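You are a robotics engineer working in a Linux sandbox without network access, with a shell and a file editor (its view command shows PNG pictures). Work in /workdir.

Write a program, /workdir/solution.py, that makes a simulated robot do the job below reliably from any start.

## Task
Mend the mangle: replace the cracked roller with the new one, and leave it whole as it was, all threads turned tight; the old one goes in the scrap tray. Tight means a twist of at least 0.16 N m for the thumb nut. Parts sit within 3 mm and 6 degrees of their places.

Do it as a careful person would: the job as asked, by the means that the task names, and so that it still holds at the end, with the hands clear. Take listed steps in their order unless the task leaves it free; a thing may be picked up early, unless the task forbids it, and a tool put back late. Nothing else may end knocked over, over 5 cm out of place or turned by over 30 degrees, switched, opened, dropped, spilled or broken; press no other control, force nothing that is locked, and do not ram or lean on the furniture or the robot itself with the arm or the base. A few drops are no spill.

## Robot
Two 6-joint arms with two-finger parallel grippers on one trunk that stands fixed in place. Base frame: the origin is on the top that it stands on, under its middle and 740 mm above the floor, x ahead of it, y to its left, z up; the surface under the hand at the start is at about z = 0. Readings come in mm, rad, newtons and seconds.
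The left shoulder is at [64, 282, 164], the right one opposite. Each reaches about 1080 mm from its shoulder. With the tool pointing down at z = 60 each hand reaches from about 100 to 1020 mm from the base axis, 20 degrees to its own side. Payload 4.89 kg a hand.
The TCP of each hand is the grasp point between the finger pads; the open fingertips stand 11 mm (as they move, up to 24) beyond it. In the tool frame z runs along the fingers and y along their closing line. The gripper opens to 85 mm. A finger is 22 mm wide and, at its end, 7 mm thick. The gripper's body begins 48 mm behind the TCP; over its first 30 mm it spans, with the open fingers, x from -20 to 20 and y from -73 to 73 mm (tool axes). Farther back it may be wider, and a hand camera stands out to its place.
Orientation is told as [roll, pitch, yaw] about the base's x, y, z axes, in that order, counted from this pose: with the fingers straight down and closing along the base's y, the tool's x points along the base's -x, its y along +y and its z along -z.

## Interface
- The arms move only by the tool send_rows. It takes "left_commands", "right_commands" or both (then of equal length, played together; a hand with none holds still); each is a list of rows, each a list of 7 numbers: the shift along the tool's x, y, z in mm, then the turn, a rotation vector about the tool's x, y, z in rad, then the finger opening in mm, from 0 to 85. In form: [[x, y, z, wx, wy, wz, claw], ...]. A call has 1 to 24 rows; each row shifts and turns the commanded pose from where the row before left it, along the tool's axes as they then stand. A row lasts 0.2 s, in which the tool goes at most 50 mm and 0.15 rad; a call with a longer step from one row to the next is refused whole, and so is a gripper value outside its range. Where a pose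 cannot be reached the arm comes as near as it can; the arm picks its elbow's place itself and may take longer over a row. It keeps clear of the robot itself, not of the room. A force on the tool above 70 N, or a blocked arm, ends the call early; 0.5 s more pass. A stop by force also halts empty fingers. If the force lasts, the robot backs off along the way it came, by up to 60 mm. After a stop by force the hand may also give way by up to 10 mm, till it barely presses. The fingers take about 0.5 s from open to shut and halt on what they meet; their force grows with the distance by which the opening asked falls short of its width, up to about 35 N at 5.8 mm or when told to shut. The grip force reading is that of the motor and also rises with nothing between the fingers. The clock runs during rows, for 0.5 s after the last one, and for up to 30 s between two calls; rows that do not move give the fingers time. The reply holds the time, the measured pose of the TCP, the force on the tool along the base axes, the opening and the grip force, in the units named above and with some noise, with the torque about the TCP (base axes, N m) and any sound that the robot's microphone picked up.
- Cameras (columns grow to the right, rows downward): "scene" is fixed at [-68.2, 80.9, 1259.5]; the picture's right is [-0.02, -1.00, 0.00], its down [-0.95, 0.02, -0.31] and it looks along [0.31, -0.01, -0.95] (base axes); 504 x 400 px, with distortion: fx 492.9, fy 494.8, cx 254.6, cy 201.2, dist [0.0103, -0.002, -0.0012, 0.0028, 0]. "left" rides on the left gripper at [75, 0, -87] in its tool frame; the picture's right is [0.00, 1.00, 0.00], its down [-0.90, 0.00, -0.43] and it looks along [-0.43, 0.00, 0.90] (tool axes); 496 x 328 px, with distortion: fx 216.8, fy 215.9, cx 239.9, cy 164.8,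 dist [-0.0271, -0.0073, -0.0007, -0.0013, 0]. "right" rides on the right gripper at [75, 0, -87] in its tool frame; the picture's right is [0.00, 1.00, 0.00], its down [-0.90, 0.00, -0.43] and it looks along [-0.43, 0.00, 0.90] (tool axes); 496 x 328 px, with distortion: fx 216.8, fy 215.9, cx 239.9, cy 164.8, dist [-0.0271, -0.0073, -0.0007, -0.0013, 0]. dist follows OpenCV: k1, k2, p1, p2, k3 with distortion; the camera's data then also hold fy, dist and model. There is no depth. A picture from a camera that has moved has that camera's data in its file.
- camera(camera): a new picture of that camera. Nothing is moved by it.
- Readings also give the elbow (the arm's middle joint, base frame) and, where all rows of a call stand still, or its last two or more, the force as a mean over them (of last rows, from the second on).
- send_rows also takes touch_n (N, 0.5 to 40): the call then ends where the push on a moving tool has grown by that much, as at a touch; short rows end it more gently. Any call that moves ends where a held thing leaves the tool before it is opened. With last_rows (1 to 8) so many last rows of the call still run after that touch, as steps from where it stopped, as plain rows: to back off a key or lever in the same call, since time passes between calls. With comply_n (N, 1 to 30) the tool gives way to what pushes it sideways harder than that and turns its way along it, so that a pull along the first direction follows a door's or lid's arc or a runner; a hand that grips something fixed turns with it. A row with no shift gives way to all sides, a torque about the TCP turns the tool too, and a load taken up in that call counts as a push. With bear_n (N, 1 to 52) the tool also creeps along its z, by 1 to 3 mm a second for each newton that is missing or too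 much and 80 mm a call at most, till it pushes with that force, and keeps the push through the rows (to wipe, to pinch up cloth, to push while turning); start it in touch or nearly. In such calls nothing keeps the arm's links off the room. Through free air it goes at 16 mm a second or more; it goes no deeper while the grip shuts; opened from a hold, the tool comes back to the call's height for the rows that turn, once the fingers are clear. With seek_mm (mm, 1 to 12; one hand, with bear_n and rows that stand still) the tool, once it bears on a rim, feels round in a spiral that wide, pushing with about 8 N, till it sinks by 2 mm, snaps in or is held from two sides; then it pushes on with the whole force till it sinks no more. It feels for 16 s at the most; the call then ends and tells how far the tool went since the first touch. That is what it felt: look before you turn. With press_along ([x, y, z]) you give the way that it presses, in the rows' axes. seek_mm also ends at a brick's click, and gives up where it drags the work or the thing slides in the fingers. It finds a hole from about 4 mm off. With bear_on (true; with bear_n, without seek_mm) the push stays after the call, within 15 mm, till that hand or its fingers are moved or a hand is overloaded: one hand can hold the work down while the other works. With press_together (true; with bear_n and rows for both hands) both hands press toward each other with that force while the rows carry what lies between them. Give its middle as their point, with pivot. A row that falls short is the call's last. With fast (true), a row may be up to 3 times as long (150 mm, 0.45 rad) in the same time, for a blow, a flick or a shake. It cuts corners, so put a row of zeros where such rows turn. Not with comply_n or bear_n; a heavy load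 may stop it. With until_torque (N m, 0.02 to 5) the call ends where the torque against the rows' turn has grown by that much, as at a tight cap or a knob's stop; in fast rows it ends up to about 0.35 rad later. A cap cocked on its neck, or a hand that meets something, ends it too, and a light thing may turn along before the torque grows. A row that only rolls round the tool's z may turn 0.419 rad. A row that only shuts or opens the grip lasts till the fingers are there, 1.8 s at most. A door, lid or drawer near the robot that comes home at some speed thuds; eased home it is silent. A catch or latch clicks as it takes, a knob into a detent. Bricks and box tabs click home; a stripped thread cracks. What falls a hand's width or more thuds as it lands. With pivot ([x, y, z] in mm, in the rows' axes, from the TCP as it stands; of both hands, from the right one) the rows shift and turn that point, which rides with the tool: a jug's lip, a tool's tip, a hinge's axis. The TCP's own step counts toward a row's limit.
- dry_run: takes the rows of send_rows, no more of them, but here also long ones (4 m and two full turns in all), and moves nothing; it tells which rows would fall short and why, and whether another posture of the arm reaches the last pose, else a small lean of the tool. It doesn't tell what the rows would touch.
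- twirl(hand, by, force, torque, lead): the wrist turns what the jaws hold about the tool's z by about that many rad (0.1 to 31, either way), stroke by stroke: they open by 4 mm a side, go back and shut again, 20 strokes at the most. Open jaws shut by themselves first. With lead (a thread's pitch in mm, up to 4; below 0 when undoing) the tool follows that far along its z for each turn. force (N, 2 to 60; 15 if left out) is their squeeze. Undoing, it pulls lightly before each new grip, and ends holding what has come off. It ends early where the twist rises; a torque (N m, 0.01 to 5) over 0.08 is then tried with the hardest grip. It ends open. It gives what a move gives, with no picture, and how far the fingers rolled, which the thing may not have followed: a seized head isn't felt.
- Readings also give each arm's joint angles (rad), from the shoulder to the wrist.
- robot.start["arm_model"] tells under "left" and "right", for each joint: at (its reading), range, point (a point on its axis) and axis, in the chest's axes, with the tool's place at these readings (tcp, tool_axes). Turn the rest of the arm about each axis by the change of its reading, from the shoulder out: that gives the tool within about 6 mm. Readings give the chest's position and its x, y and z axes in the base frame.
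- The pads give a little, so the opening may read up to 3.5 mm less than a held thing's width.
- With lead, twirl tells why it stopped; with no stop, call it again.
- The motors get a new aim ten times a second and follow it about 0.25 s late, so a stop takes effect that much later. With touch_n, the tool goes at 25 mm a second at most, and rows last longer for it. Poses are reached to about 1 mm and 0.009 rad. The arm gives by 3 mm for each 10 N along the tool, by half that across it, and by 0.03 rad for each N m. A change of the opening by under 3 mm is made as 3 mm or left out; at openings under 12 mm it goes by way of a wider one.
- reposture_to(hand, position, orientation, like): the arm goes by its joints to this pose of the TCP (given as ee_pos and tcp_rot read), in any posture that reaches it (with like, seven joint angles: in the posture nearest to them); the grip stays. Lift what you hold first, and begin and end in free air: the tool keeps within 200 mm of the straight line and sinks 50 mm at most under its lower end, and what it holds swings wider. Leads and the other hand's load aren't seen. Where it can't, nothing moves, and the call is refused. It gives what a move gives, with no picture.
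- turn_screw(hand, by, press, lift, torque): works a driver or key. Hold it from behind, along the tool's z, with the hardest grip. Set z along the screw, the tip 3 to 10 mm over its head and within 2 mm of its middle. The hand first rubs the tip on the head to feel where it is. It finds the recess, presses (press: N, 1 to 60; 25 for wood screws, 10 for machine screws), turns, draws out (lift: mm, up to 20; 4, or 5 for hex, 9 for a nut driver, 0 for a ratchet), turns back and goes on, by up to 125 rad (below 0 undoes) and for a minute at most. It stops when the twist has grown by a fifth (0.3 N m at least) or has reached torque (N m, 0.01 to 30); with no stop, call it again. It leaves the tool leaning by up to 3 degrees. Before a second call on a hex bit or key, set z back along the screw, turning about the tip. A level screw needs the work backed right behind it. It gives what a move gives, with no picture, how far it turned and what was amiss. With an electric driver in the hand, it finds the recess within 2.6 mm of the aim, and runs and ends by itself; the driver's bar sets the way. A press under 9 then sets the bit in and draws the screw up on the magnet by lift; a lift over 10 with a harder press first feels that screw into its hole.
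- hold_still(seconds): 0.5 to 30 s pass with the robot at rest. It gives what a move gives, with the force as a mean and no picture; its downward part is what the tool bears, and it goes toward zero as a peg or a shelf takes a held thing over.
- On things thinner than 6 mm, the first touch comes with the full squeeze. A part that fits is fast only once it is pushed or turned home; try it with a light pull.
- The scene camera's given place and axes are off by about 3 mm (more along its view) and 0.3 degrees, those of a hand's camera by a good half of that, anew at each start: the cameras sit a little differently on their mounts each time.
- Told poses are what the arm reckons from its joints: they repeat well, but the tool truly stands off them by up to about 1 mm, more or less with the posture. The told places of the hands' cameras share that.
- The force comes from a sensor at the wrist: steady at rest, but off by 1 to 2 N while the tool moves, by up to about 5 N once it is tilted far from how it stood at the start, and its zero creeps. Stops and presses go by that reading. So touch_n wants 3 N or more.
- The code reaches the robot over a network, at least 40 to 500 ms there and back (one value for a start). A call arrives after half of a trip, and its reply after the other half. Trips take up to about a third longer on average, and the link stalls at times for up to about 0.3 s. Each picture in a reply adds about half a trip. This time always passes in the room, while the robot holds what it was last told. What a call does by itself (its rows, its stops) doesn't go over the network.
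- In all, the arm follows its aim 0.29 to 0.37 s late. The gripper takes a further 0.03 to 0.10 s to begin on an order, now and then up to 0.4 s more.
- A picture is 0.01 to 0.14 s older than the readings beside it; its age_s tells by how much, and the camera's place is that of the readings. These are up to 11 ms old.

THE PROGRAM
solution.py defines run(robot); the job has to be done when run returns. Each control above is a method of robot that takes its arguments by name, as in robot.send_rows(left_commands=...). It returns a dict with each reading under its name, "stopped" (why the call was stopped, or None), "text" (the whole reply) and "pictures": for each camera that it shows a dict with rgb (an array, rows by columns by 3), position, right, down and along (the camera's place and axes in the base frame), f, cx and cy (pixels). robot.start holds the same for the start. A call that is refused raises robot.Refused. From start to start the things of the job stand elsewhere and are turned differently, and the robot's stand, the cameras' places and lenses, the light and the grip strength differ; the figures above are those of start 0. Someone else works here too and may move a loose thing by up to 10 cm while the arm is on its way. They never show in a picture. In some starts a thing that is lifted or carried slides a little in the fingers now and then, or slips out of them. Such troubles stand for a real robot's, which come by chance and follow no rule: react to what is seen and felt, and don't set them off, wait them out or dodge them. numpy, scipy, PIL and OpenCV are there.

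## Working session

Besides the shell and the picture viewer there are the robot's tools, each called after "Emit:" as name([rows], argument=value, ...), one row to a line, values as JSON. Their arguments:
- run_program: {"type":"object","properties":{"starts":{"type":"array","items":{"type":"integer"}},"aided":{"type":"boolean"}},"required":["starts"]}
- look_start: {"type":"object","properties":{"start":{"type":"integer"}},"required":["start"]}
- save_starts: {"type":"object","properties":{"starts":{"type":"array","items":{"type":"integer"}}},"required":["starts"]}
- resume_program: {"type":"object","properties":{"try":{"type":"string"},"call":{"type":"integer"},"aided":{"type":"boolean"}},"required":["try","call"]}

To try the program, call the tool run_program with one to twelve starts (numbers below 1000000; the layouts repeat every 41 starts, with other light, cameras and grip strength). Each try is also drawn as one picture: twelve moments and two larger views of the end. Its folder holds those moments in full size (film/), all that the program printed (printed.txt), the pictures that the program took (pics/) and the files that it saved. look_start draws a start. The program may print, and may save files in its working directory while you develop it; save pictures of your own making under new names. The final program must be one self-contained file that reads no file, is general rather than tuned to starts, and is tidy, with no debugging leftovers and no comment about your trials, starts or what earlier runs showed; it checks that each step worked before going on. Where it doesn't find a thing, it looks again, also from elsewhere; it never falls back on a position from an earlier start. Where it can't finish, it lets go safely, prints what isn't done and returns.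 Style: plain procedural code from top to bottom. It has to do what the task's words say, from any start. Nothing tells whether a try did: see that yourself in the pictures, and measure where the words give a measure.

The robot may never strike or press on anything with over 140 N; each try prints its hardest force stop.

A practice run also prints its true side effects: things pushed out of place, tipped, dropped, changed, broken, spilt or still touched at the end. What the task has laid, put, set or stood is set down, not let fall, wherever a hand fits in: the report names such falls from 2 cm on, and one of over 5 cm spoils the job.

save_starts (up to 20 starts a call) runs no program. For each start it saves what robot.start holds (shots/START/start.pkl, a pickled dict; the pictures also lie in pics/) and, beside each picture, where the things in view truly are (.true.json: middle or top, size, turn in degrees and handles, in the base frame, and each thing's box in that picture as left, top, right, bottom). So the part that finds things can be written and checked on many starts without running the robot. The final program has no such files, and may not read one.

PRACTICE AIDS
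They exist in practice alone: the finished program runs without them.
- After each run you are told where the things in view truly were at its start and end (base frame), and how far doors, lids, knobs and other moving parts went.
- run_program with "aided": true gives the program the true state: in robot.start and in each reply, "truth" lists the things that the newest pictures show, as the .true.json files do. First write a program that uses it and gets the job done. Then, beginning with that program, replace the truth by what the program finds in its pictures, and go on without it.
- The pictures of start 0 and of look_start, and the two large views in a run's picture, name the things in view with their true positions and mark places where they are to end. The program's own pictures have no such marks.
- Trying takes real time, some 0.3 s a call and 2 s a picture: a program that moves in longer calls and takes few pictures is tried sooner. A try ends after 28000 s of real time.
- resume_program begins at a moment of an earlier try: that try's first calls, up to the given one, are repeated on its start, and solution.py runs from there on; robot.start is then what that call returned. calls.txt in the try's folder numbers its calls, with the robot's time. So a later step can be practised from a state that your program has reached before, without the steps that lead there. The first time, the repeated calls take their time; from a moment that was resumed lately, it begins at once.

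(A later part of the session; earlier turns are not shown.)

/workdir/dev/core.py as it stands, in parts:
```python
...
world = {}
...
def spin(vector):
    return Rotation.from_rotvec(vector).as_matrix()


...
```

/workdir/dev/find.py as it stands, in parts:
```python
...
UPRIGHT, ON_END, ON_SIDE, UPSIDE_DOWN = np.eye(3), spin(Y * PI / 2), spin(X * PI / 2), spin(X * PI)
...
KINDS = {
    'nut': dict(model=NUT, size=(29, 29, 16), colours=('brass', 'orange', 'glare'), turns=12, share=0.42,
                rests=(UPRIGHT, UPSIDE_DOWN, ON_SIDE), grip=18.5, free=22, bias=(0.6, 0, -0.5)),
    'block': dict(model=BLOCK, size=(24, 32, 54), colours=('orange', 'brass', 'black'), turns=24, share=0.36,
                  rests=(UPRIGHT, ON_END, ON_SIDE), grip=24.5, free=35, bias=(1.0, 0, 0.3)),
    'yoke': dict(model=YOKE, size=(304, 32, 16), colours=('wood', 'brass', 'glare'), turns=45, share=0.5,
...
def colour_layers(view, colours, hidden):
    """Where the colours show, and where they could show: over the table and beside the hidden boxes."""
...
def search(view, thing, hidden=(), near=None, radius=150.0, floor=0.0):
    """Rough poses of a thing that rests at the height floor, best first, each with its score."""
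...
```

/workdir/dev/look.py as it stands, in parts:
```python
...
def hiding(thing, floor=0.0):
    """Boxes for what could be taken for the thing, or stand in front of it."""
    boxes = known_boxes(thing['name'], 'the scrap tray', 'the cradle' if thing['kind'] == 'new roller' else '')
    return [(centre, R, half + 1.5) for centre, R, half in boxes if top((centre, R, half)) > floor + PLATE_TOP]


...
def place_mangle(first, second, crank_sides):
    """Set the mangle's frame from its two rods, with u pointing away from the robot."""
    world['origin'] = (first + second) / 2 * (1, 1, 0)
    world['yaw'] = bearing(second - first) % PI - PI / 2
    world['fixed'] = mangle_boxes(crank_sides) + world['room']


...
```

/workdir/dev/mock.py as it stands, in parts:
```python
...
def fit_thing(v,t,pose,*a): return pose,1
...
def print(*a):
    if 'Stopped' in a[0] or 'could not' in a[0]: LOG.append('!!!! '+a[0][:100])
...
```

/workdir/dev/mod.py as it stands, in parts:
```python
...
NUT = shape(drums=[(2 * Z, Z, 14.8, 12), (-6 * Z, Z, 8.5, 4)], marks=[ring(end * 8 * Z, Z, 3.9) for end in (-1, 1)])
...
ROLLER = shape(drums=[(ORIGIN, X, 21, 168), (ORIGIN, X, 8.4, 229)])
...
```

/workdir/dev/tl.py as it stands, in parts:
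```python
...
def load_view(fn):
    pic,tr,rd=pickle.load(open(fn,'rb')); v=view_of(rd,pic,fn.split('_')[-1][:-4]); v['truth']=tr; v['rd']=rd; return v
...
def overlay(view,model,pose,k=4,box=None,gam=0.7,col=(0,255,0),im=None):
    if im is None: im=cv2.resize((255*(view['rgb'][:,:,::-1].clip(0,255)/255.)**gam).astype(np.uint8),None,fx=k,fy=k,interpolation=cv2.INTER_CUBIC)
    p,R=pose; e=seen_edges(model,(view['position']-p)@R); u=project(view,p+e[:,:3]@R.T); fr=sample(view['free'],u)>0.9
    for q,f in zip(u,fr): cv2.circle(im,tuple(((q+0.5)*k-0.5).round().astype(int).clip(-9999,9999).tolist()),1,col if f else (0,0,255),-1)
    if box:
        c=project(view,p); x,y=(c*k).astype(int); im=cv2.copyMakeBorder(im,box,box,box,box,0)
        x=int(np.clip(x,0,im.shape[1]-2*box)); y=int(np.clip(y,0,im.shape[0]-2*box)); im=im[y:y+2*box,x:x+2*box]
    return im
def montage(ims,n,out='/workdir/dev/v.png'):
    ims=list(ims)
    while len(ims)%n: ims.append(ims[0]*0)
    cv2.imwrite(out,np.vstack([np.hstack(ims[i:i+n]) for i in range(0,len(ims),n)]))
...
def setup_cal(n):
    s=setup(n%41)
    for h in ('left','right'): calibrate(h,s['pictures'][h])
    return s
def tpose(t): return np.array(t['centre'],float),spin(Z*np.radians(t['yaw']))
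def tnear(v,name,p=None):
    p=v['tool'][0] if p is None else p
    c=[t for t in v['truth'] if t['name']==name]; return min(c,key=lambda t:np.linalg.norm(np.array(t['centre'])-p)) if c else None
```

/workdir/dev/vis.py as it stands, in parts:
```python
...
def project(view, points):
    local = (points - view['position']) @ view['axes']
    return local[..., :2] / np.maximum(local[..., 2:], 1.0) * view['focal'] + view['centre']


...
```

```bash
cd /workdir/dev && cat tl.py mock.py up.py
```

```text
# test helpers
import sys,glob,pickle,os,time
src=''.join(open(f'/workdir/dev/{n}.py').read() for n in os.environ.get('SRC','core vis mod').split())
exec(src)
np.set_printoptions(suppress=True,linewidth=200,precision=2)
def nominal_from(s,h):
    world['reply']=s; p,R=measured(h); pic=s['pictures'][h]
    return R.T@(pic['position']-p), R.T@np.column_stack([pic['right'],pic['down'],pic['along']])
NOM=(np.array([75,0,-87.]),Rotation.from_euler('xyz',[-25.49,0,90],degrees=True).as_matrix())
def view_of(rd,pic,h):
    world['reply']=rd; v=make_view(pic,h,measured(h),reading(h,'opening')); v['tool']=measured(h); return v
def load_view(fn):
    pic,tr,rd=pickle.load(open(fn,'rb')); v=view_of(rd,pic,fn.split('_')[-1][:-4]); v['truth']=tr; v['rd']=rd; return v
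def setup(n):
    s=pickle.load(open(f'/workdir/shots/{n}/start.pkl','rb'))
    world['mount']={h:NOM for h in ('left','right')}
    return s
def overlay(view,model,pose,k=4,box=None,gam=0.7,col=(0,255,0),im=None):
    if im is None: im=cv2.resize((255*(view['rgb'][:,:,::-1].clip(0,255)/255.)**gam).astype(np.uint8),None,fx=k,fy=k,interpolation=cv2.INTER_CUBIC)
    p,R=pose; e=seen_edges(model,(view['position']-p)@R); u=project(view,p+e[:,:3]@R.T); fr=sample(view['free'],u)>0.9
    for q,f in zip(u,fr): cv2.circle(im,tuple(((q+0.5)*k-0.5).round().astype(int).clip(-9999,9999).tolist()),1,col if f else (0,0,255),-1)
    if box:
        c=project(view,p); x,y=(c*k).astype(int); im=cv2.copyMakeBorder(im,box,box,box,box,0)
        x=int(np.clip(x,0,im.shape[1]-2*box)); y=int(np.clip(y,0,im.shape[0]-2*box)); im=im[y:y+2*box,x:x+2*box]
    return im
def montage(ims,n,out='/workdir/dev/v.png'):
    ims=list(ims)
    while len(ims)%n: ims.append(ims[0]*0)
    cv2.imwrite(out,np.vstack([np.hstack(ims[i:i+n]) for i in range(0,len(ims),n)]))
def label(im,t):
    im=np.ascontiguousarray(im); cv2.putText(im,t,(4,14),0,0.45,(0,255,255),1); return im
def setup_cal(n):
    s=setup(n%41)
    for h in ('left','right'): calibrate(h,s['pictures'][h])
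    return s
def tpose(t): return np.array(t['centre'],float),spin(Z*np.radians(t['yaw']))
def tnear(v,name,p=None):
    p=v['tool'][0] if p is None else p
    c=[t for t in v['truth'] if t['name']==name]; return min(c,key=lambda t:np.linalg.norm(np.array(t['centre'])-p)) if c else None
# offline planning test with a kinematic stand-in for the robot
import sys,os,json,glob,pickle,time
exec(''.join(open(f'/workdir/dev/{n}.py').read() for n in 'core vis mod find plan look job'.split()))
np.set_printoptions(suppress=True,linewidth=200,precision=0)
def layout(n):
    T={}
    for f in glob.glob(f'/workdir/shots/{n}/pics/*.true.json'):
        for t in json.load(open(f))['things']: T.setdefault(t['name'],t)
    return T
class Mock:
    class Refused(Exception): pass
    def __init__(s,n):
        s.start=pickle.load(open(f'/workdir/shots/{n}/start.pkl','rb')); world['reply']=s.start
        s.pose={h:measured(h) for h in HANDS}; s.jaw={h:85 for h in HANDS}; s.rows=0; s.width=30
    def hold_still(s,seconds): pass
    def send_rows(s,**k):
        stopped=None
        for h in HANDS:
            rows=k.get(h+'_commands')
            if not rows: continue
            p,R=s.pose[h]
            for r in rows:
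                assert np.linalg.norm(r[:3])<=50 and (np.linalg.norm(r[3:6])<=0.15 or (abs(r[3])+abs(r[4])<1e-9 and abs(r[5])<0.419)),r
                p,R=p+R@r[:3],R@spin(r[3:6]); s.rows+=1
            if k.get('touch_n') and world['load'] and p[2]<s.pose[h][0][2]-5: stopped='touch'; p=p+6*Z
            s.pose[h]=p,R; s.jaw[h]=rows[-1][6]
        out=dict(stopped=stopped,text='',t=s.rows*0.2)
        for h in HANDS:
            p,R=s.pose[h]; out[h+'_ee_pos']=p; out[h+'_tcp_rot']=Rotation.from_matrix(R@np.diag([-1.,1,-1])).as_euler('xyz')
            out[h+'_opening']=s.jaw[h] or s.width; out[h+'_wrist_force']=[0,0,0]
        return out
def tp(t): return np.array(t['centre'],float),spin(Z*np.radians(t['yaw']))
def survey():
    y=T['yoke bar']['centre']; o=np.array([round((y[0]+2)/50)*50-1.7,round(y[1]/50)*50,0.])
    world['table']=np.array([[-100,o[1]-795],[o[0]+452,o[1]+795]])
    world['room'].append(box((world['table'][1,0]+50,0,500),UPRIGHT,(100,3000,1000)))
    if 'mangle leaflet' in T:
        c,R=tp(T['mangle leaflet']); R=R@spin(Z*PI/2); foot=c*(1,1,0)-R@(96,0,0); width=430
        world['room']+=[box(foot+R@(70,0,131),R@spin(Y*0.46),(8,width,296)),box(foot+R@(162,0,133),R,(64,width,266)),box(foot+R@(115,0,40),R,(150,width,80))]
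    rods=[o+(0,s*ROD_V,0) for s in(-1,1)]; place_mangle(*rods,(-1,))
    rooms={hand:min(clearance(hand,on_mangle(0,v,260),tool_axes(0),46,stack(world['room'])) for v in(-ROD_V,0,ROD_V)) for hand in HANDS}
    world['main']=max(HANDS,key=lambda h:min(rooms[h],25)-(h=='left'))
    LOG.append(f"o {o[:2]} {world['main']} {rooms['right']:.0f}/{rooms['left']:.0f}")
    across, along = spin(Z * world['yaw']), spin(Z * (world['yaw'] + PI / 2))
    for side, word, rod in zip((-1, 1), ('right', 'left'), rods):
        add_thing('nut', f'the {word} nut', (np.r_[rod[:2], LOOSE_NUT_Z], across))
        add_thing('block', f'the {word} block', (on_mangle(0, side * BLOCK_V, BLOCK_Z), along * (side, side, 1)))
    add_thing('yoke', 'the yoke', (on_mangle(0, 0, YOKE_Z), along))
    old = add_thing('old roller', 'the cracked roller', (on_mangle(0, 0, ROLLER_Z), along))
    world['tray'], new = add_thing('tray', 'the scrap tray'), add_thing('new roller', 'the new roller')
    world['tray'].update(pose=(o+(20,-345,15),UPRIGHT),at='table'); new.update(pose=tp(T['new roller']),at='table',seat=old['seat'])
    cr=add_thing('cradle','the cradle'); cr.update(pose=tp(T['roller cradle']) if 'roller cradle' in T else (o+(10,330,13),UPRIGHT),at='table')
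    return {t['name']:t for t in world['things']}
def look(h): return {'x':1}
def find(t):
    t['at']=None; assert look_down_on(np.r_[t['pose'][0][:2],10],bearing(t['pose'][1][:,0])),'no viewpoint'; t['at']='table'; t['view']=1
def find_tray(): assert look_down_on(world['tray']['pose'][0],bearing(world['tray']['pose'][1][:,1]),300),'no tray view'
def fit_thing(v,t,pose,*a): return pose,1
def check_hold(h): pass
def unscrew(n): go_to_nut(n,NUT_Z); move(world['main'],world['aim'][world['main']][0]+30*Z)
def tighten(n): unscrew(n); return 0
def print(*a):
    if 'Stopped' in a[0] or 'could not' in a[0]: LOG.append('!!!! '+a[0][:100])
_plan,_route,_release=plan,route,release
def plan(t,goal,failed):
    t0=time.time(); g=_plan(t,goal,failed); dt=time.time()-t0
    if g:
        world['robot'].width=g['width']-0.7
        e=Rotation.from_matrix(g['R']@np.diag([-1.,1,-1])).as_euler('xyz',degrees=True)
        if t['kind']=='new roller' or failed or abs(e[:2]).max()>1 or dt>2 or VERB: LOG.append(f"[{t['name'][4:]}>{goal} {g['hand'][0]} e{e} off{g['offset']} j{g['jaw']:.0f} way{g['way'][-1]} {dt:.1f}s]")
    else: LOG.append(f"[{t['name'][4:]}>{goal} none {dt:.1f}s]")
    return g
def route(h,p,R,jaw):
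    t0=time.time(); r=_route(h,p,R,jaw); dt=time.time()-t0
    if r is None or len(r)>2 or dt>2: LOG.append(f"(route {h[0]} {world['aim'][h][0]}>{p} {r and len(r)} {dt:.1f}s)")
    return r
def release(h,at):
    t=world['load']['thing']; _release(h,at)
    if at=='table': PARK.append(f"{t['kind'][0]}{t['pose'][0][:2]-world['origin'][:2]}{'|' if abs(t['pose'][1][0,0])>0.7 else '-'}")
VERB=os.environ.get('V')
import builtins
if __name__=='__main__':
  for n in map(int,sys.argv[1:]):
    T=layout(n); LOG=[]; PARK=[]; m=Mock(n); t0=time.time(); run(m)
    builtins.print(n,*LOG,'park',*PARK,f'rows {m.rows} {time.time()-t0:.0f}s',flush=True)
import sys,pickle,cv2,numpy as np
out=sys.argv[1]; k=float(sys.argv[2]); ims=[]
for f in sys.argv[3:]:
    if f.endswith('.pkl'):
        p=pickle.load(open(f,'rb')); p=p[0] if isinstance(p,tuple) else p
        im=p['rgb'][:,:,::-1]
    else: im=cv2.imread(f)
    im=cv2.resize(im[::-1,::-1],None,fx=k,fy=k,interpolation=cv2.INTER_CUBIC)
    cv2.putText(im,f.split('/')[-1],(5,20),0,0.6,(0,255,255),1)
    ims.append(im)
n=max(1,int(2000//ims[0].shape[1])); n=min(n,len(ims))
while len(ims)%n: ims.append(ims[0]*0)
cv2.imwrite(out,np.vstack([np.hstack(ims[i:i+n]) for i in range(0,len(ims),n)]))
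```

```bash
cd /workdir/dev && cat > t16.py <<'EOF'
import os; os.environ['SRC']='core vis mod find plan look'
exec(open('tl.py').read())
setup_cal(0)
world['table']=np.array([[128,-742],[748,845.]])
ims=[]
for f in ['p008_examine_right','p010_examine_right','p011_examine_right']:
    v=load_view(f'/workdir/runs/017_start0/{f}.pkl')
    t=tnear(v,'thumb nut',np.array([396,-238,14])); print(t)
    th=KINDS['nut']
    r=search(v,th,(),np.array([396,-238,10]),150,0)
    ims.append(overlay(v,NUT,(np.array(t['centre'],float),spin(Z*np.radians(t['yaw']))@ON_SIDE),6,200))
    for sc,pose in r[:7]:
        q,sh=fit_thing([v],th,pose,6,0,0.3)
        print(f,round(sc,2),pose[0],pose[1][:,2],'->',q[0],q[1][:,2],round(sh,2))
    ims.append(overlay(v,NUT,(np.array([0,0,9000.]),UPRIGHT),6) [0:400,0:400]*0) if False else None
    c=project(v,np.array(t['centre'],float)); x,y=c.astype(int)
    im=v['rgb'][max(y-33,0):y+34,max(x-33,0):x+34,::-1].clip(0,255).astype(np.uint8)
    ims.append(cv2.resize(im,(400,400),interpolation=cv2.INTER_CUBIC))
montage(ims,2)
EOF
python3 t16.py
```

```text
{'name': 'thumb nut', 'centre': [396.0, -238.0, 14.0], 'size': [30.0, 30.0, 16.0], 'yaw': 140.0, 'tilt': 90, 'foot_top_z': [-6.0, 33.0]}
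p008_examine_right 0.46 [ 444.81 -101.08   14.5 ] [0.06 1.   0.  ] -> [ 445.07 -101.56   14.5 ] [0.01 1.   0.  ] 0.27
p008_examine_right 0.43 [ 438.76 -100.98   14.5 ] [0.09 1.   0.  ] -> [ 438.77 -101.56   14.5 ] [0.01 1.   0.  ] 0.27
p008_examine_right 0.28 [ 445.05 -105.62    8.  ] [0. 0. 1.] -> [ 444.28 -108.1     8.  ] [0. 0. 1.] 0.09
p008_examine_right 0.28 [ 445.05 -105.62    8.  ] [ 0. -0. -1.] -> [ 444.17 -108.18    8.  ] [ 0. -0. -1.] 0.07
{'name': 'thumb nut', 'centre': [396.0, -238.0, 14.0], 'size': [30.0, 30.0, 16.0], 'yaw': 140.0, 'tilt': 90, 'foot_top_z': [-6.0, 33.0]}
p010_examine_right 0.93 [ 397.87 -237.33   14.5 ] [0.52 0.85 0.  ] -> [ 399.3  -240.54   14.5 ] [0.62 0.78 0.  ] 0.3
p010_examine_right 0.93 [ 397.69 -237.33   14.5 ] [0.53 0.85 0.  ] -> [ 398.98 -240.33   14.5 ] [0.63 0.78 0.  ] 0.31
p010_examine_right 0.93 [ 397.69 -237.33   14.5 ] [-0.53 -0.85  0.  ] -> [ 397.59 -235.59   14.5 ] [-0.68 -0.74  0.  ] 0.32
p010_examine_right 0.76 [ 398.75 -238.04    8.  ] [ 0.  0. -1.] -> [ 398.51 -236.38    8.  ] [ 0.  0. -1.] 0.31
p010_examine_right 0.76 [ 398.75 -238.04    8.  ] [0. 0. 1.] -> [ 403.93 -236.45    8.  ] [0. 0. 1.] 0.27
p010_examine_right 0.68 [ 396.98 -240.7     8.  ] [0. 0. 1.] -> [ 393.66 -236.62    8.  ] [0. 0. 1.] 0.26
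p010_examine_right 0.68 [ 396.98 -240.7     8.  ] [ 0.  0. -1.] -> [ 397.03 -242.49    8.  ] [ 0.  0. -1.] 0.23
{'name': 'thumb nut', 'centre': [396.0, -238.0, 14.0], 'size': [30.0, 30.0, 16.0], 'yaw': 140.0, 'tilt': 90, 'foot_top_z': [-6.0, 33.0]}
p011_examine_right 0.91 [ 396.12 -236.55   14.5 ] [0.67 0.74 0.  ] -> [ 395.87 -238.36   14.5 ] [0.67 0.74 0.  ] 0.42
p011_examine_right 0.91 [ 397.33 -237.33   14.5 ] [0.62 0.79 0.  ] -> [ 395.99 -238.42   14.5 ] [0.67 0.74 0.  ] 0.41
p011_examine_right 0.89 [ 396.   -236.27   14.5 ] [-0.78 -0.63  0.  ] -> [ 398.13 -235.53   14.5 ] [-0.68 -0.73  0.  ] 0.38
p011_examine_right 0.75 [ 398.43 -237.96    8.  ] [0. 0. 1.] -> [ 397.81 -236.15    8.  ] [0. 0. 1.] 0.27
p011_examine_right 0.74 [ 398.35 -237.8     8.  ] [0. 0. 1.] -> [ 397.77 -236.16    8.  ] [0. 0. 1.] 0.27
p011_examine_right 0.74 [ 398.35 -237.8     8.  ] [ 0. -0. -1.] -> [ 398.98 -236.34    8.  ] [ 0. -0. -1.] 0.32
p011_examine_right 0.73 [ 398.11 -237.8     8.  ] [-0.  0. -1.] -> [ 399.01 -236.28    8.  ] [-0.  0. -1.] 0.31
```

View /workdir/dev/v.png

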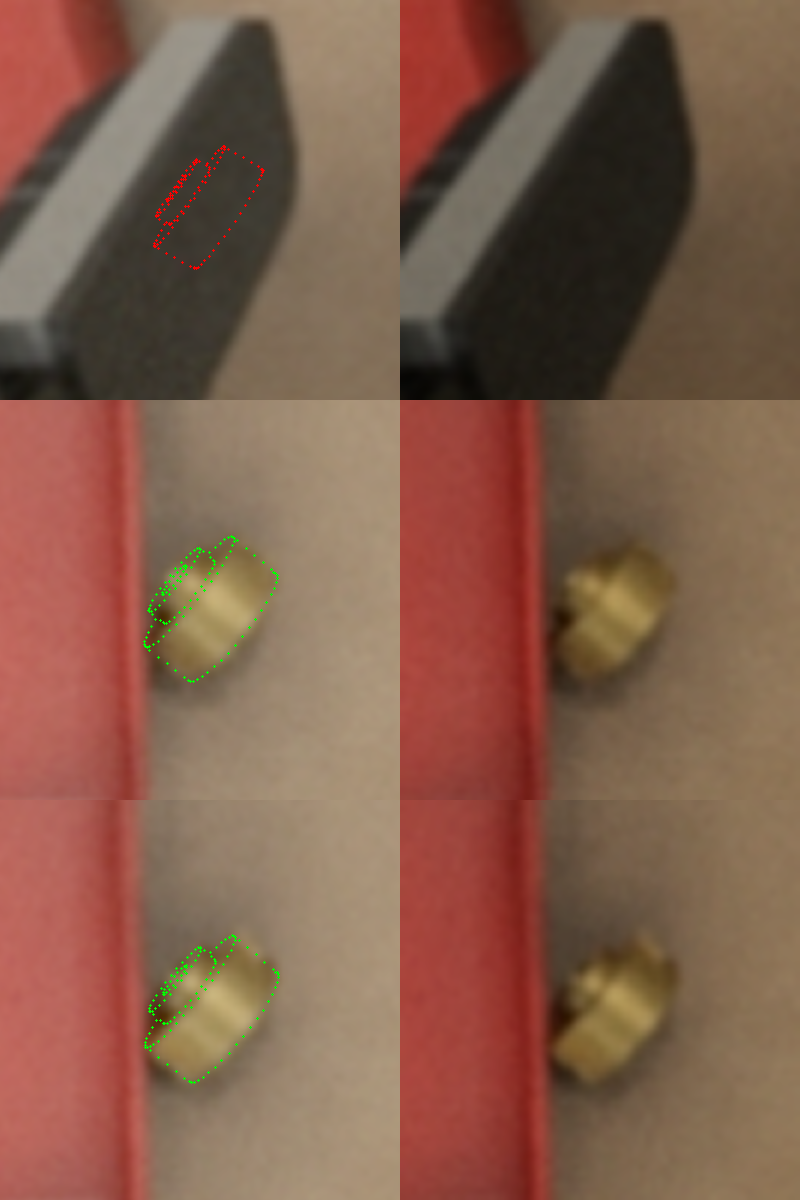

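```bash
cd /workdir/runs && grep -v regrip 017_start39/log.txt | cut -c1-230; ls 017_start39
```

```text
37   make_out p2 the mangle [297.   -9.2   6. ] yaw -91.2 up [0. 0. 1.] | no truth
37   make_out p2 the yoke [297.2  -1.8 201. ] yaw -89.7 up [0. 0. 1.] | err [ 0.2 -1.8  0. ] tyaw -90.0 tilt 2
45   make_out p3 the yoke [299.2   9.1 201. ] yaw -89.6 up [0. 0. 1.] | err [2.2 9.1 0. ] tyaw -90.0 tilt 2
59   rod p5 [ 297.5 -129.4  217. ] -> [ 298. -137.  217.]
74   rod p7 [297.5 144.6 217. ] -> [298.  136.6 217. ]
74   make_out p7 the scrap tray [ 320.1 -348.8   15. ] yaw 0.0 up [0. 0. 1.] | no truth
74   make_out p7 the new roller [247.9 137.1  21. ] yaw -170.7 up [0. 0. 1.] | err [  2.9  -0.9 -12. ] tyaw -171.0 tilt 8
74 survey [298.   -0.2   0. ] 0.0001 right table [[126.4144433599493, -792.1125372461854], [748.725039398941, 799.5077318407291]] crank [ 298.  -195.2   48. ] room [array([-15.,   0.,  60.]), array([-108.,    0.,  560.]), array([7
184 == unscrewed the right nut
184 == bring the right nut table
184 plan the right nut table right [ 298.  -137.   243.5] [0. 0. 0.] jaw 45 off [ 0.   0.  18.5] way [[0.0, 0.0, 24.0]] 0.0s
200   take p7 True  r [298.7, -136.8, 267.4] [0.0, -0.004, 0.0] F[-0.4, -0.1, -1.4] T[0.03, -0.06, -0.01] op 28.2 
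216   STOP {'touch_n': 5} stopped in row 12 (right hand): the force on the tool changed by as much as was asked; the r [409.5, -201.6, 26.8] [0.0, 0.007, -3.142] F[-0.2, -0.4, 0.8] T[0.05, -0.04, 0.03] op 28.2 
216   lay_down True [ 410.  -202.1    8. ] [-0.4  0.5  0. ]
332 == unscrewed the left nut
332 == bring the left nut table
332 plan the left nut table right [298.  136.6 243.5] [0. 0. 0.] jaw 45 off [ 0.   0.  18.5] way [[0.0, 0.0, 24.0]] 0.0s
354   take p7 True  r [297.4, 136.7, 267.5] [-0.002, 0.001, 0.005] F[-1.0, -0.3, -1.5] T[0.03, -0.15, -0.01] op 28.2 
369   STOP {'touch_n': 5} stopped in row 13 (right hand): the force on the tool changed by as much as was asked; the r [439.5, -52.1, 26.9] [-0.005, 0.005, -3.14] F[-0.7, 0.4, 0.5] T[-0.01, -0.1, 0.02] op 28.2 
369   lay_down True [440.  -52.1   8. ] [-0.4  0.1  0. ]
372 == bring the yoke table
372 plan the yoke table right [298.   -0.2 218.8] [ 0.  0. 90.] jaw 48 off [ 0.   0.  17.8] way [[0.0, 0.0, 48.0]] 0.1s
392   take p7 True  r [297.4, -0.8, 267.0] [-0.002, -0.002, 1.571] F[-0.8, -0.3, -2.0] T[0.04, -0.11, 0.01] op 32.0 
405   STOP {'touch_n': 5} stopped in row 13 (right hand): the force on the tool changed by as much as was asked; the r [560.7, -201.9, 25.8] [-0.007, -0.002, 1.571] F[-0.5, -0.3, 0.5] T[0.01, -0.15, 0.03] op 32.0 
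405   lay_down True [ 560.  -202.1    8. ] [0.8 0.2 0.5]
408 == bring the right block table
408 plan the right block table right [ 298.  -100.2  190.5] [  0.   0. -90.] jaw 48 off [ 0.   0.  24.5] way [[0.0, 0.0, 37.0]] 0.0s
431   take p7 True  r [297.6, -99.9, 228.2] [0.0, 0.0, -1.576] F[-0.6, -0.5, -0.8] T[0.07, -0.09, 0.0] op 32.0 
444   STOP {'touch_n': 5} stopped in row 13 (right hand): the force on the tool changed by as much as was asked; the r [650.4, -112.9, 53.0] [-0.002, 0.0, 0.001] F[-0.8, -0.2, 0.8] T[0.04, -0.07, 0.0] op 32.0 
444   lay_down True [ 650.  -112.1   27. ] [ 0.4 -0.8  0.4]
447 == bring the left block table
447 plan the left block table right [298.   99.8 190.5] [ 0.  0. 90.] jaw 48 off [ 0.   0.  24.5] way [[0.0, 0.0, 37.0]] 0.1s
461   take p7 True  r [297.8, 100.0, 227.5] [0.002, 0.0, 1.571] F[-1.0, -0.1, -0.7] T[0.01, -0.15, -0.01] op 32.0 
474   STOP {'touch_n': 5} stopped in row 13 (right hand): the force on the tool changed by as much as was asked; the r [650.2, -202.0, 51.8] [0.004, -0.005, -0.007] F[-0.7, -0.5, 0.6] T[0.06, -0.12, 0.0] op 32.0 
474   lay_down True [ 650.  -202.1   27. ] [0.3 0.2 0. ]
477 == bring the cracked roller tray
486   make_out p8 the scrap tray [ 316.3 -345.    15. ] yaw 0.0 up [0. 0. 1.] | err [-1.7  0.   0. ] tyaw -90.0 tilt 0
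486 plan the cracked roller tray right [298.   -0.2 138. ] [ 0.  0. 90.] jaw 58 off [0. 0. 8.] way [[0.0, 0.0, 57.0]] 0.0s
509   take p8 True  r [298.4, -0.6, 194.9] [0.002, -0.005, 1.572] F[-1.1, -0.6, -5.3] T[0.06, -0.18, -0.01] op 41.6 
521   STOP {'touch_n': 5} stopped in row 12 (right hand): the force on the tool changed by as much as was asked; the r [315.8, -345.4, 34.2] [-0.004, 0.002, 0.002] F[-0.6, -0.5, -4.2] T[0.05, -0.09, 0.01] op 41.6 
521   lay_down True [ 316.3 -345.    25. ] [-0.5 -0.4  0.4]
532   make_out p9 the scrap tray [ 320.1 -345.    15. ] yaw 0.0 up [0. 0. 1.] | err [2.1 0.  0. ] tyaw -90.0 tilt 0
541   sight p10 the cracked roller [ 315.8 -345.4   10. ] -> [ 316.6 -351.    22.5] yaw -0.1 up [0. 0. 1.] | err [ 0.6  0.  -2.5] tyaw 180.0 tilt 18 0.3s
541 == bring the new roller seat
550   sight p11 the new roller [247.9 137.1  10. ] -> None {'name': 'new roller', 'centre': [245.0, 138.0, 33.0], 'size': [228.0, 42.0, 42.0], 'yaw': -171.0, 'tilt': 8, 'foot_top_z': [9.0, 56.0]} 0.2s
566   sight p13 the new roller [247.  140.6  10. ] -> [218.1 133.8  29.5] yaw -171.4 up [0. 0. 1.] | err [-26.9  -4.2  -3.5] tyaw -171.0 tilt 8 0.2s
573   sight p14 the new roller [218.1 133.8  29.5] -> [245.  138.1  30.4] yaw -171.4 up [0. 0. 1.] | err [ 0.   0.1 -2.6] tyaw -171.0 tilt 8 0.2s
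579   sight p15 the new roller [245.  138.1  30.4] -> [212.4 133.   28.4] yaw -171.4 up [0. 0. 1.] | err [-32.6  -5.   -4.6] tyaw -171.0 tilt 8 0.2s
586   sight p16 the new roller [212.4 133.   28.4] -> [246.4 138.1  29. ] yaw -171.3 up [0. 0. 1.] | err [ 1.4  0.1 -4. ] tyaw -171.0 tilt 8 0.2s
586 plan the new roller seat right [231.1 138.9  41. ] [-22.9  -0.    8.7] jaw 58 off [-15.    1.8  12.3] way [[0.0, 0.0, 13.0], [0.0, 40.0, 13.0], [0.0, 40.0, 45.0]] 0.5s
613   take p17 True [244.1 138.   32.7] yaw -171.3 up [0. 0. 1.] | err [-0.9  0.  -0.3] tyaw -171.0 tilt 8 r [228.4, 177.4, 88.9] [-0.398, 0.002, 0.148] F[-1.1, 0.1, -3.6] T[0.07, -0.08, 0.05] op 41.9 
624   hold p18 new roller [-15.    1.8  19.3] tilt [-0.   1.5  0.7] err [1.6 1.8 7.6]
632   STOP {'touch_n': 8} stopped in row 13 (right hand): the force on the tool changed by as much as was asked; the r [298.4, -16.4, 154.2] [0.0, -0.028, 1.561] F[-2.6, -0.1, -4.3] T[0.0, -0.12, 0.21] op 41.9 
632   hold p19 new roller [-15.    1.8  19. ] tilt [0.  1.2 0.9] err [2.1 2.3 7.4]
640   STOP {'bear_n': 10, 'seek_mm': 4} stopped in row 2 (right hand): it sank and bears again, or is held from two sides; the com r [297.5, -15.5, 141.3] [-0.002, -0.011, 1.553] F[-2.1, -1.1, 3.4] T[-0.23, -0.14, -0.02] op 41.9 
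640    TEXT an, tilt: [-0.065, 1.122] / stopped in row 2 (right hand): it sank and bears again, or is held from two sides; the commanded pose is now the measured one
642   hold p20 new roller [-15.    1.8  18.7] tilt [-0.   2.   1.1] err [1.8 1.3 6.7]
650   STOP {'touch_n': 10} stopped in row 13 (right hand): the force on the tool changed by as much as was asked; the r [298.8, -16.8, 149.2] [0.0, -0.049, 1.559] F[-4.2, -2.6, -1.6] T[0.2, -0.12, 0.32] op 41.9 
650   fit_in True [-0.8 -0.7  1.2]
654 == bring the right block seat
662   sight p21 the right block [ 650.4 -113.    10. ] -> [ 650.4 -113.    27. ] yaw 179.4 up [0. 0. 1.] | err [-0.6 -0.   0. ] tyaw 0.0 tilt 0 0.3s
662 plan the right block seat right [ 650.4 -113.    51.5] [ 0.   0.  -0.6] jaw 48 off [ 0.   0.  24.5] way [[0.0, 0.0, 45.0]] 0.0s
685   take p22 True [ 650.  -112.6   27. ] yaw -0.2 up [0. 0. 1.] | err [-1.   0.4  0. ] tyaw 0.0 tilt 0 r [649.9, -112.7, 97.3] [0.0, -0.002, -0.01] F[-1.1, -0.4, -0.9] T[0.04, -0.17, 0.0] op 32.0 
694   hold p23 block [-0.6 -0.  25.7] tilt [0. 0. 0.] err [-0.3  0.2  0. ]
699   STOP {'touch_n': 8} stopped in row 9 (right hand): the force on the tool changed by as much as was asked; the  r [298.6, -99.7, 190.6] [0.003, 0.003, -1.571] F[-1.2, -0.3, 0.8] T[0.04, -0.11, 0.02] op 32.0 
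699   fit_in True [ 0.7 -0.1 -1.1]
702 == bring the left block seat
711   sight p24 the left block [ 650.3 -201.9   10. ] -> [ 649.7 -202.4   27. ] yaw -179.9 up [0. 0. 1.] | err [-0.3 -0.4  0. ] tyaw 180.0 tilt 0 0.3s
711 plan the left block seat right [ 649.7 -202.4   51.5] [0.  0.  0.1] jaw 48 off [ 0.   0.  24.5] way [[0.0, 0.0, 45.0]] 0.0s
731   take p25 True [ 649.3 -202.1   27. ] yaw -0.2 up [0. 0. 1.] | err [-0.7 -0.1  0. ] tyaw 180.0 tilt 0 r [648.8, -202.6, 97.0] [0.004, 0.003, 0.0] F[-0.8, -0.9, -0.3] T[0.11, -0.13, -0.01] op 32.0 
741   hold p26 block [-1.1  0.  25.2] tilt [0. 0. 0.] err [-0.7  0.6  0.3]
748   STOP {'touch_n': 8} stopped in row 9 (right hand): the force on the tool changed by as much as was asked; the  r [298.1, 98.8, 190.3] [-0.004, 0.0, 1.571] F[-0.8, -0.3, 1.2] T[0.08, -0.13, 0.01] op 32.0 
748   fit_in True [ 0.2  0.1 -0.9]
751 == bring the yoke seat
758   sight p27 the yoke [ 560.8 -201.9   10. ] -> [ 561.1 -202.3    8.9] yaw 90.0 up [0. 0. 1.] | err [ 1.1 -0.3  0.9] tyaw -90.0 tilt 0 0.8s
758 plan the yoke seat right [ 561.1 -202.3   26.7] [ 0.  0. 90.] jaw 48 off [ 0.   0.  17.8] way [[0.0, 0.0, 45.0]] 0.0s
774   take p28 True [ 560.5 -202.     8.1] yaw 90.0 up [0. 0. 1.] | err [0.5 0.  0.1] tyaw -90.0 tilt 0 r [560.6, -202.3, 71.1] [0.006, 0.004, 1.571] F[-1.1, -0.6, -1.3] T[0.08, -0.17, -0.01] op 32.0 
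782   hold p29 yoke [-0.   0.  16.9] tilt [ 0.  -0.3  0.1] err [ 0.7 -0.1 -0.6]
790   STOP {'touch_n': 8} stopped in row 11 (right hand): the force on the tool changed by as much as was asked; the r [297.7, 0.0, 218.8] [-0.002, 0.007, 1.571] F[-0.5, -1.0, -1.2] T[0.05, -0.1, -0.01] op 32.0 
790   fit_in True [-0.3  0.1  0.9]
793 == bring the right nut seat
801   sight p30 the right nut [ 409.6 -201.6   10. ] -> [ 410.  -201.5    8. ] yaw 47.3 up [0. 0. 1.] | err [-1.   0.5  0. ] tyaw -114.0 tilt 0 0.4s
801 plan the right nut seat right [ 410.  -201.5   26.5] [  0.    0.  167.3] jaw 45 off [ 0.   0.  18.5] way [[0.0, 0.0, 45.0]] 0.0s
822   take p31 True [ 410.9 -201.4    8. ] yaw -132.7 up [0. 0. 1.] | err [-0.1  0.6  0. ] tyaw -114.0 tilt 0 r [410.9, -201.1, 71.7] [0.0, 0.0, 2.918] F[-0.8, -0.9, -0.9] T[0.1, -0.1, -0.01] op 29.1 
833   hold p32 nut [-0.1  0.  17.8] tilt [0. 0. 0.] err [ 0.4  0.5 -0.9]
840   STOP {'touch_n': 8} stopped in row 6 (right hand): the force on the tool changed by as much as was asked; the  r [297.7, -136.9, 243.2] [-0.003, -0.003, 0.003] F[-1.4, -0.6, 0.7] T[0.12, -0.18, 0.02] op 29.1 
840   fit_in True [-0.1  0.1  0.4]
946   STOP {'until_torque': 0.15} stopped in row 15 (right hand): the torque grew by the amount asked; the commanded pose is r [297.9, -136.9, 236.4] [0.0, -0.001, -1.218] F[-1.6, 1.9, 0.0] T[0.04, -0.13, -0.24] op 27.5 
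968   twist 0.55 r [298.0, -137.6, 236.3] [0.002, 0.004, 1.717] F[4.3, -0.4, 0.0] T[0.08, -0.07, 0.55] op 27.5 
971 the right nut is tight at 0.55 N m
971 == bring the left nut seat
980   sight p33 the left nut [439.6 -52.   10. ] -> [438.6 -51.8   8. ] yaw 21.5 up [0. 0. 1.] | err [-0.4  0.2  0. ] tyaw -111.0 tilt 0 0.3s
980 plan the left nut seat right [438.6 -51.8  26.5] [  0.    0.  171.5] jaw 45 off [ 0.   0.  18.5] way [[0.0, 0.0, 45.0]] 0.0s
1003   take p34 True [439.3 -51.6   8. ] yaw -158.5 up [0. 0. 1.] | err [0.3 0.4 0. ] tyaw -111.0 tilt 0 r [439.9, -51.9, 71.4] [0.003, -0.004, 2.995] F[-0.6, -0.5, -1.1] T[0.08, -0.08, -0.01] op 29.1 
1014   hold p35 nut [-0.2 -0.  16.9] tilt [0. 0. 0.] err [ 0.6 -0.2 -1.6]
1021   STOP {'touch_n': 8} stopped in row 6 (right hand): the force on the tool changed by as much as was asked; the  r [297.2, 136.9, 243.3] [-0.001, -0.005, 0.002] F[-1.0, -0.5, 0.5] T[0.09, -0.13, 0.05] op 28.8 
1021   fit_in True [-0.5  0.2  1.4]
1122   STOP {'until_torque': 0.15} stopped in row 14 (right hand): the torque grew by the amount asked; the commanded pose is r [297.8, 137.2, 236.4] [0.0, -0.002, -0.515] F[0.0, -0.9, 0.0] T[-0.05, -0.1, -0.24] op 27.5 
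1143   twist 0.55 r [298.6, 136.4, 235.2] [-0.002, 0.0, 2.452] F[-0.5, 0.4, 0.1] T[-0.06, -0.08, 0.55] op 27.5 
1146 the left nut is tight at 0.55 N m
1159 The mangle is mended.
calls.txt
film
film.png
log.txt
p001_survey_left.pkl
p002_survey_right.pkl
p003_survey_right.pkl
p004_findrod_right.pkl
p005_findrod_right.pkl
p006_findrod_right.pkl
p007_findrod_right.pkl
p008_findtray_right.pkl
p009_findtray_right.pkl
p010_examine_right.pkl
p011_examine_right.pkl
p012_tour_right.pkl
p013_examine_right.pkl
p014_examine_right.pkl
p015_examine_right.pkl
p016_examine_right.pkl
p017_take_right.pkl
p018_checkhold_right.pkl
p019_checkhold_right.pkl
p020_checkhold_right.pkl
p021_examine_right.pkl
p022_take_right.pkl
p023_checkhold_right.pkl
p024_examine_right.pkl
p025_take_right.pkl
p026_checkhold_right.pkl
p027_examine_right.pkl
p028_take_right.pkl
p029_checkhold_right.pkl
p030_examine_right.pkl
p031_take_right.pkl
p032_checkhold_right.pkl
p033_examine_right.pkl
p034_take_right.pkl
p035_checkhold_right.pkl
pics
printed.txt
solution.py
```

```bash
cd /workdir/dev && cat > t17.py <<'EOF'
import os; os.environ['SRC']='core vis mod find plan look'
exec(open('tl.py').read())
setup_cal(39)
ims=[]
for f in ['p018_checkhold_right','p019_checkhold_right']:
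    v=load_view(f'/workdir/runs/017_start39/{f}.pkl')
    t=tnear(v,'new roller'); print(t)
    p,R=v['tool']
    print((np.array(t['centre'])-p)@R)
    im=overlay(v,ROLLER,(np.array(t['centre'],float),spin(Z*np.radians(t['yaw']))),2)
    im=overlay(v,ROLLER,(p+R@[-15,1.8,19.3],spin(Z*np.radians(t['yaw']))),2,im=im,col=(255,0,0))
    ims.append(im)
montage(ims,1)
EOF
python3 t17.py
```

```text
{'name': 'new roller', 'centre': [299.0, 2.0, 198.0], 'size': [228.0, 42.0, 42.0], 'yaw': -90.0, 'tilt': 32, 'foot_top_z': [169.0, 227.0]}
[-16.6   -0.03  11.7 ]
{'name': 'new roller', 'centre': [299.0, 1.0, 143.0], 'size': [228.0, 42.0, 42.0], 'yaw': -90.0, 'tilt': 32, 'foot_top_z': [110.0, 176.0]}
[-17.08  -0.43  11.68]
```

View /workdir/dev/v.png

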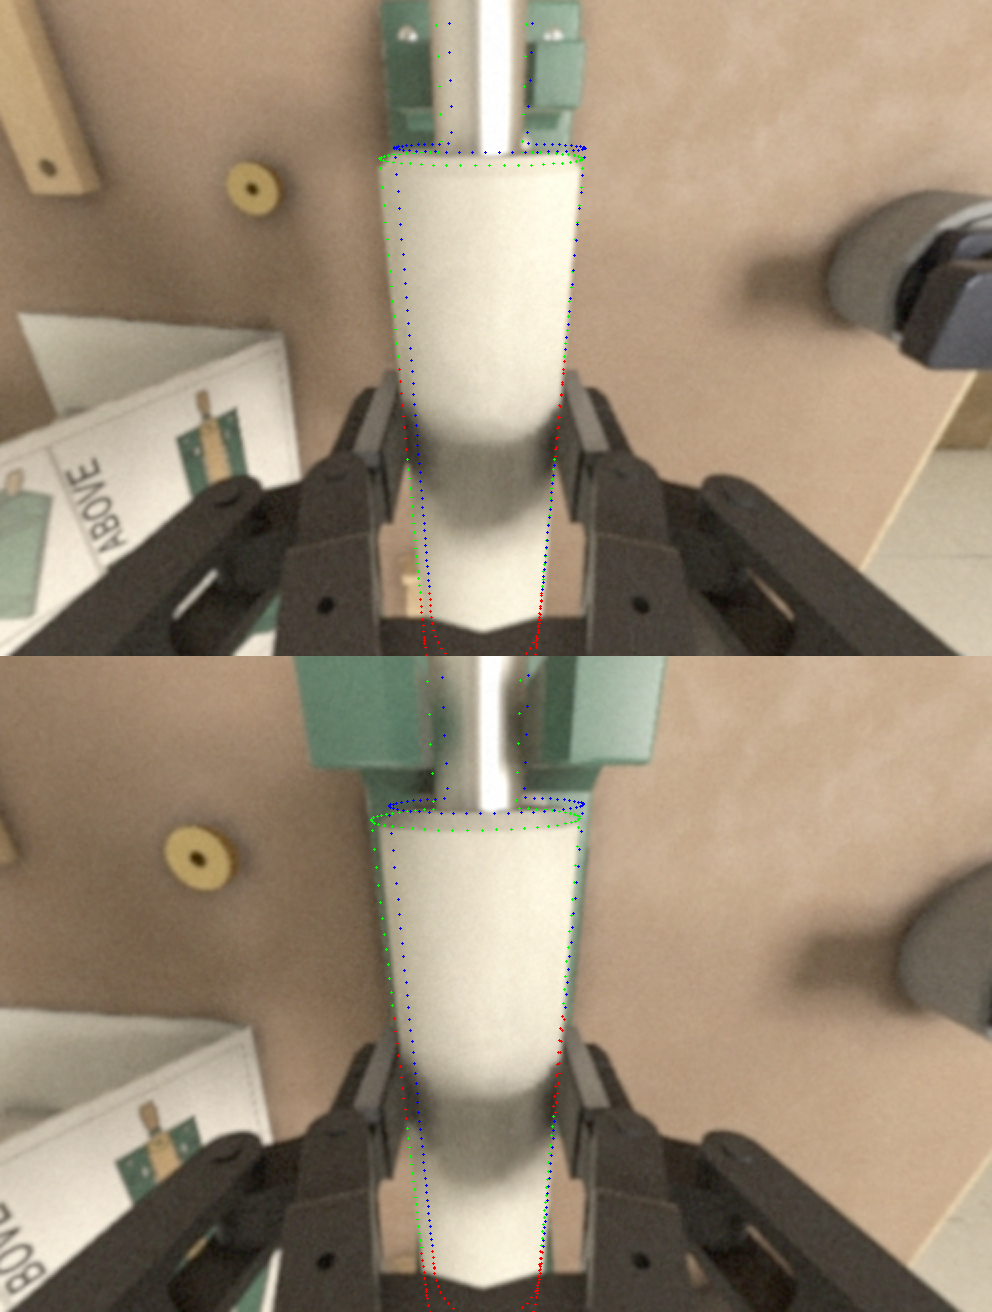

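```bash
cd /workdir/dev && cat > t18.py <<'EOF'
import os; os.environ['SRC']='core vis mod find plan look'
exec(open('tl.py').read())
setup_cal(39)
world['table']=np.array([[128,-792],[748,800.]]); world['room']=[]; world['things']=[]
place_mangle(np.array([298,-137,0.]),np.array([298,137,0.]),(-1,))
ims=[]
th=dict(KINDS['new roller'],kind='new roller',name='x')
for f in ['p011','p013','p014','p015']:
    v=load_view(glob.glob(f'/workdir/runs/017_start39/{f}*.pkl')[0])
    t=tnear(v,'new roller')
    r=search(v,th,hiding(th),np.array(t['centre']),150,0)
    im=overlay(v,ROLLER,tpose(t),2)
    L=colour_layers(v,th['colours'],hiding(th)); m=cv2.resize(L[...,1],None,fx=2,fy=2)[...,None]; im=(im*(0.5+0.5*m)).astype(np.uint8)
    ims.append(im)
    for sc,pose in r[:3]:
        for sh in (-30,-15,0,15,30):
            q,s=fit_thing([v],th,(pose[0]+sh*pose[1][:,0],pose[1]),6,6,0.3)
            print(f,round(sc,2),sh,pose[0]-t['centre'],'->',q[0]-t['centre'],round(s,2))
montage(ims,2)
EOF
python3 t18.py
```

```text
p011 0.82 -30 [-28.35  -3.95 -12.  ] -> [-0.51 -0.06 -1.97] 0.52
p011 0.82 -15 [-28.35  -3.95 -12.  ] -> [-8.53 -1.28 -3.1 ] 0.48
p011 0.82 0 [-28.35  -3.95 -12.  ] -> [-27.78  -4.2   -5.47] 0.39
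p011 0.82 15 [-28.35  -3.95 -12.  ] -> [-41.05  -6.19  -3.44] 0.44
p011 0.82 30 [-28.35  -3.95 -12.  ] -> [-56.26  -8.46  -3.73] 0.4
p011 0.51 -30 [ 59.64   6.48 -12.  ] -> [28.43  4.25 -3.58] 0.39
p011 0.51 -15 [ 59.64   6.48 -12.  ] -> [42.04  6.29 -4.05] 0.3
p011 0.51 0 [ 59.64   6.48 -12.  ] -> [62.39  9.26 -3.53] 0.29
p011 0.51 15 [ 59.64   6.48 -12.  ] -> [79.73 12.03 -3.41] 0.26
p011 0.51 30 [ 59.64   6.48 -12.  ] -> [86.51 13.52 -7.84] 0.23
p013 0.83 -30 [-26.88  -3.6  -12.  ] -> [-0.52 -0.23 -1.54] 0.52
p013 0.83 -15 [-26.88  -3.6  -12.  ] -> [-8.75 -1.48 -3.06] 0.45
p013 0.83 0 [-26.88  -3.6  -12.  ] -> [-26.82  -4.24  -3.51] 0.41
p013 0.83 15 [-26.88  -3.6  -12.  ] -> [-39.36  -6.1   -2.94] 0.46
p013 0.83 30 [-26.88  -3.6  -12.  ] -> [-51.93  -7.99  -2.84] 0.42
p013 0.55 -30 [ 54.83   5.15 -12.  ] -> [28.4   4.08 -3.56] 0.39
p013 0.55 -15 [ 54.83   5.15 -12.  ] -> [35.55  5.13 -3.93] 0.31
p013 0.55 0 [ 54.83   5.15 -12.  ] -> [55.34  7.89 -4.13] 0.28
p013 0.55 15 [ 54.83   5.15 -12.  ] -> [66.31  9.66 -5.51] 0.27
p013 0.55 30 [ 54.83   5.15 -12.  ] -> [82.71 12.63 -5.97] 0.24
p014 0.85 -30 [ -1.4    0.25 -12.  ] -> [30.27  4.63 -4.42] 0.41
p014 0.85 -15 [ -1.4    0.25 -12.  ] -> [ 0.91  0.19 -3.21] 0.52
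p014 0.85 0 [ -1.4    0.25 -12.  ] -> [ 0.17  0.09 -2.68] 0.51
p014 0.85 15 [ -1.4    0.25 -12.  ] -> [-22.83  -3.43  -5.03] 0.37
p014 0.85 30 [ -1.4    0.25 -12.  ] -> [-24.72  -3.71  -3.09] 0.38
p014 0.44 -30 [-87.3 -13.  -12. ] -> [-57.29  -8.58  -4.11] 0.32
p014 0.44 -15 [-87.3 -13.  -12. ] -> [-68.85 -10.3   -3.34] 0.33
p014 0.44 0 [-87.3 -13.  -12. ] -> [-84.36 -12.65  -3.87] 0.31
p014 0.44 15 [-87.3 -13.  -12. ] -> [-97.2  -14.74  -4.57] 0.28
p014 0.44 30 [-87.3 -13.  -12. ] -> [-115.81  -17.72   -5.88] 0.23
p015 0.82 -30 [-28.   -3.6 -12. ] -> [-0.39 -0.12 -2.25] 0.52
p015 0.82 -15 [-28.   -3.6 -12. ] -> [-10.45  -1.61  -4.09] 0.46
p015 0.82 0 [-28.   -3.6 -12. ] -> [-32.57  -4.98  -4.57] 0.42
p015 0.82 15 [-28.   -3.6 -12. ] -> [-38.77  -5.92  -3.59] 0.37
p015 0.82 30 [-28.   -3.6 -12. ] -> [-58.21  -8.83  -3.95] 0.41
p015 0.5 -30 [ 59.27   5.73 -12.  ] -> [28.59  4.26 -4.8 ] 0.41
p015 0.5 -15 [ 59.27   5.73 -12.  ] -> [44.5   6.58 -4.78] 0.31
p015 0.5 0 [ 59.27   5.73 -12.  ] -> [64.83  9.58 -3.45] 0.3
p015 0.5 15 [ 59.27   5.73 -12.  ] -> [70.07 10.5  -7.31] 0.27
p015 0.5 30 [ 59.27   5.73 -12.  ] -> [87.87 13.51 -7.52] 0.23
```

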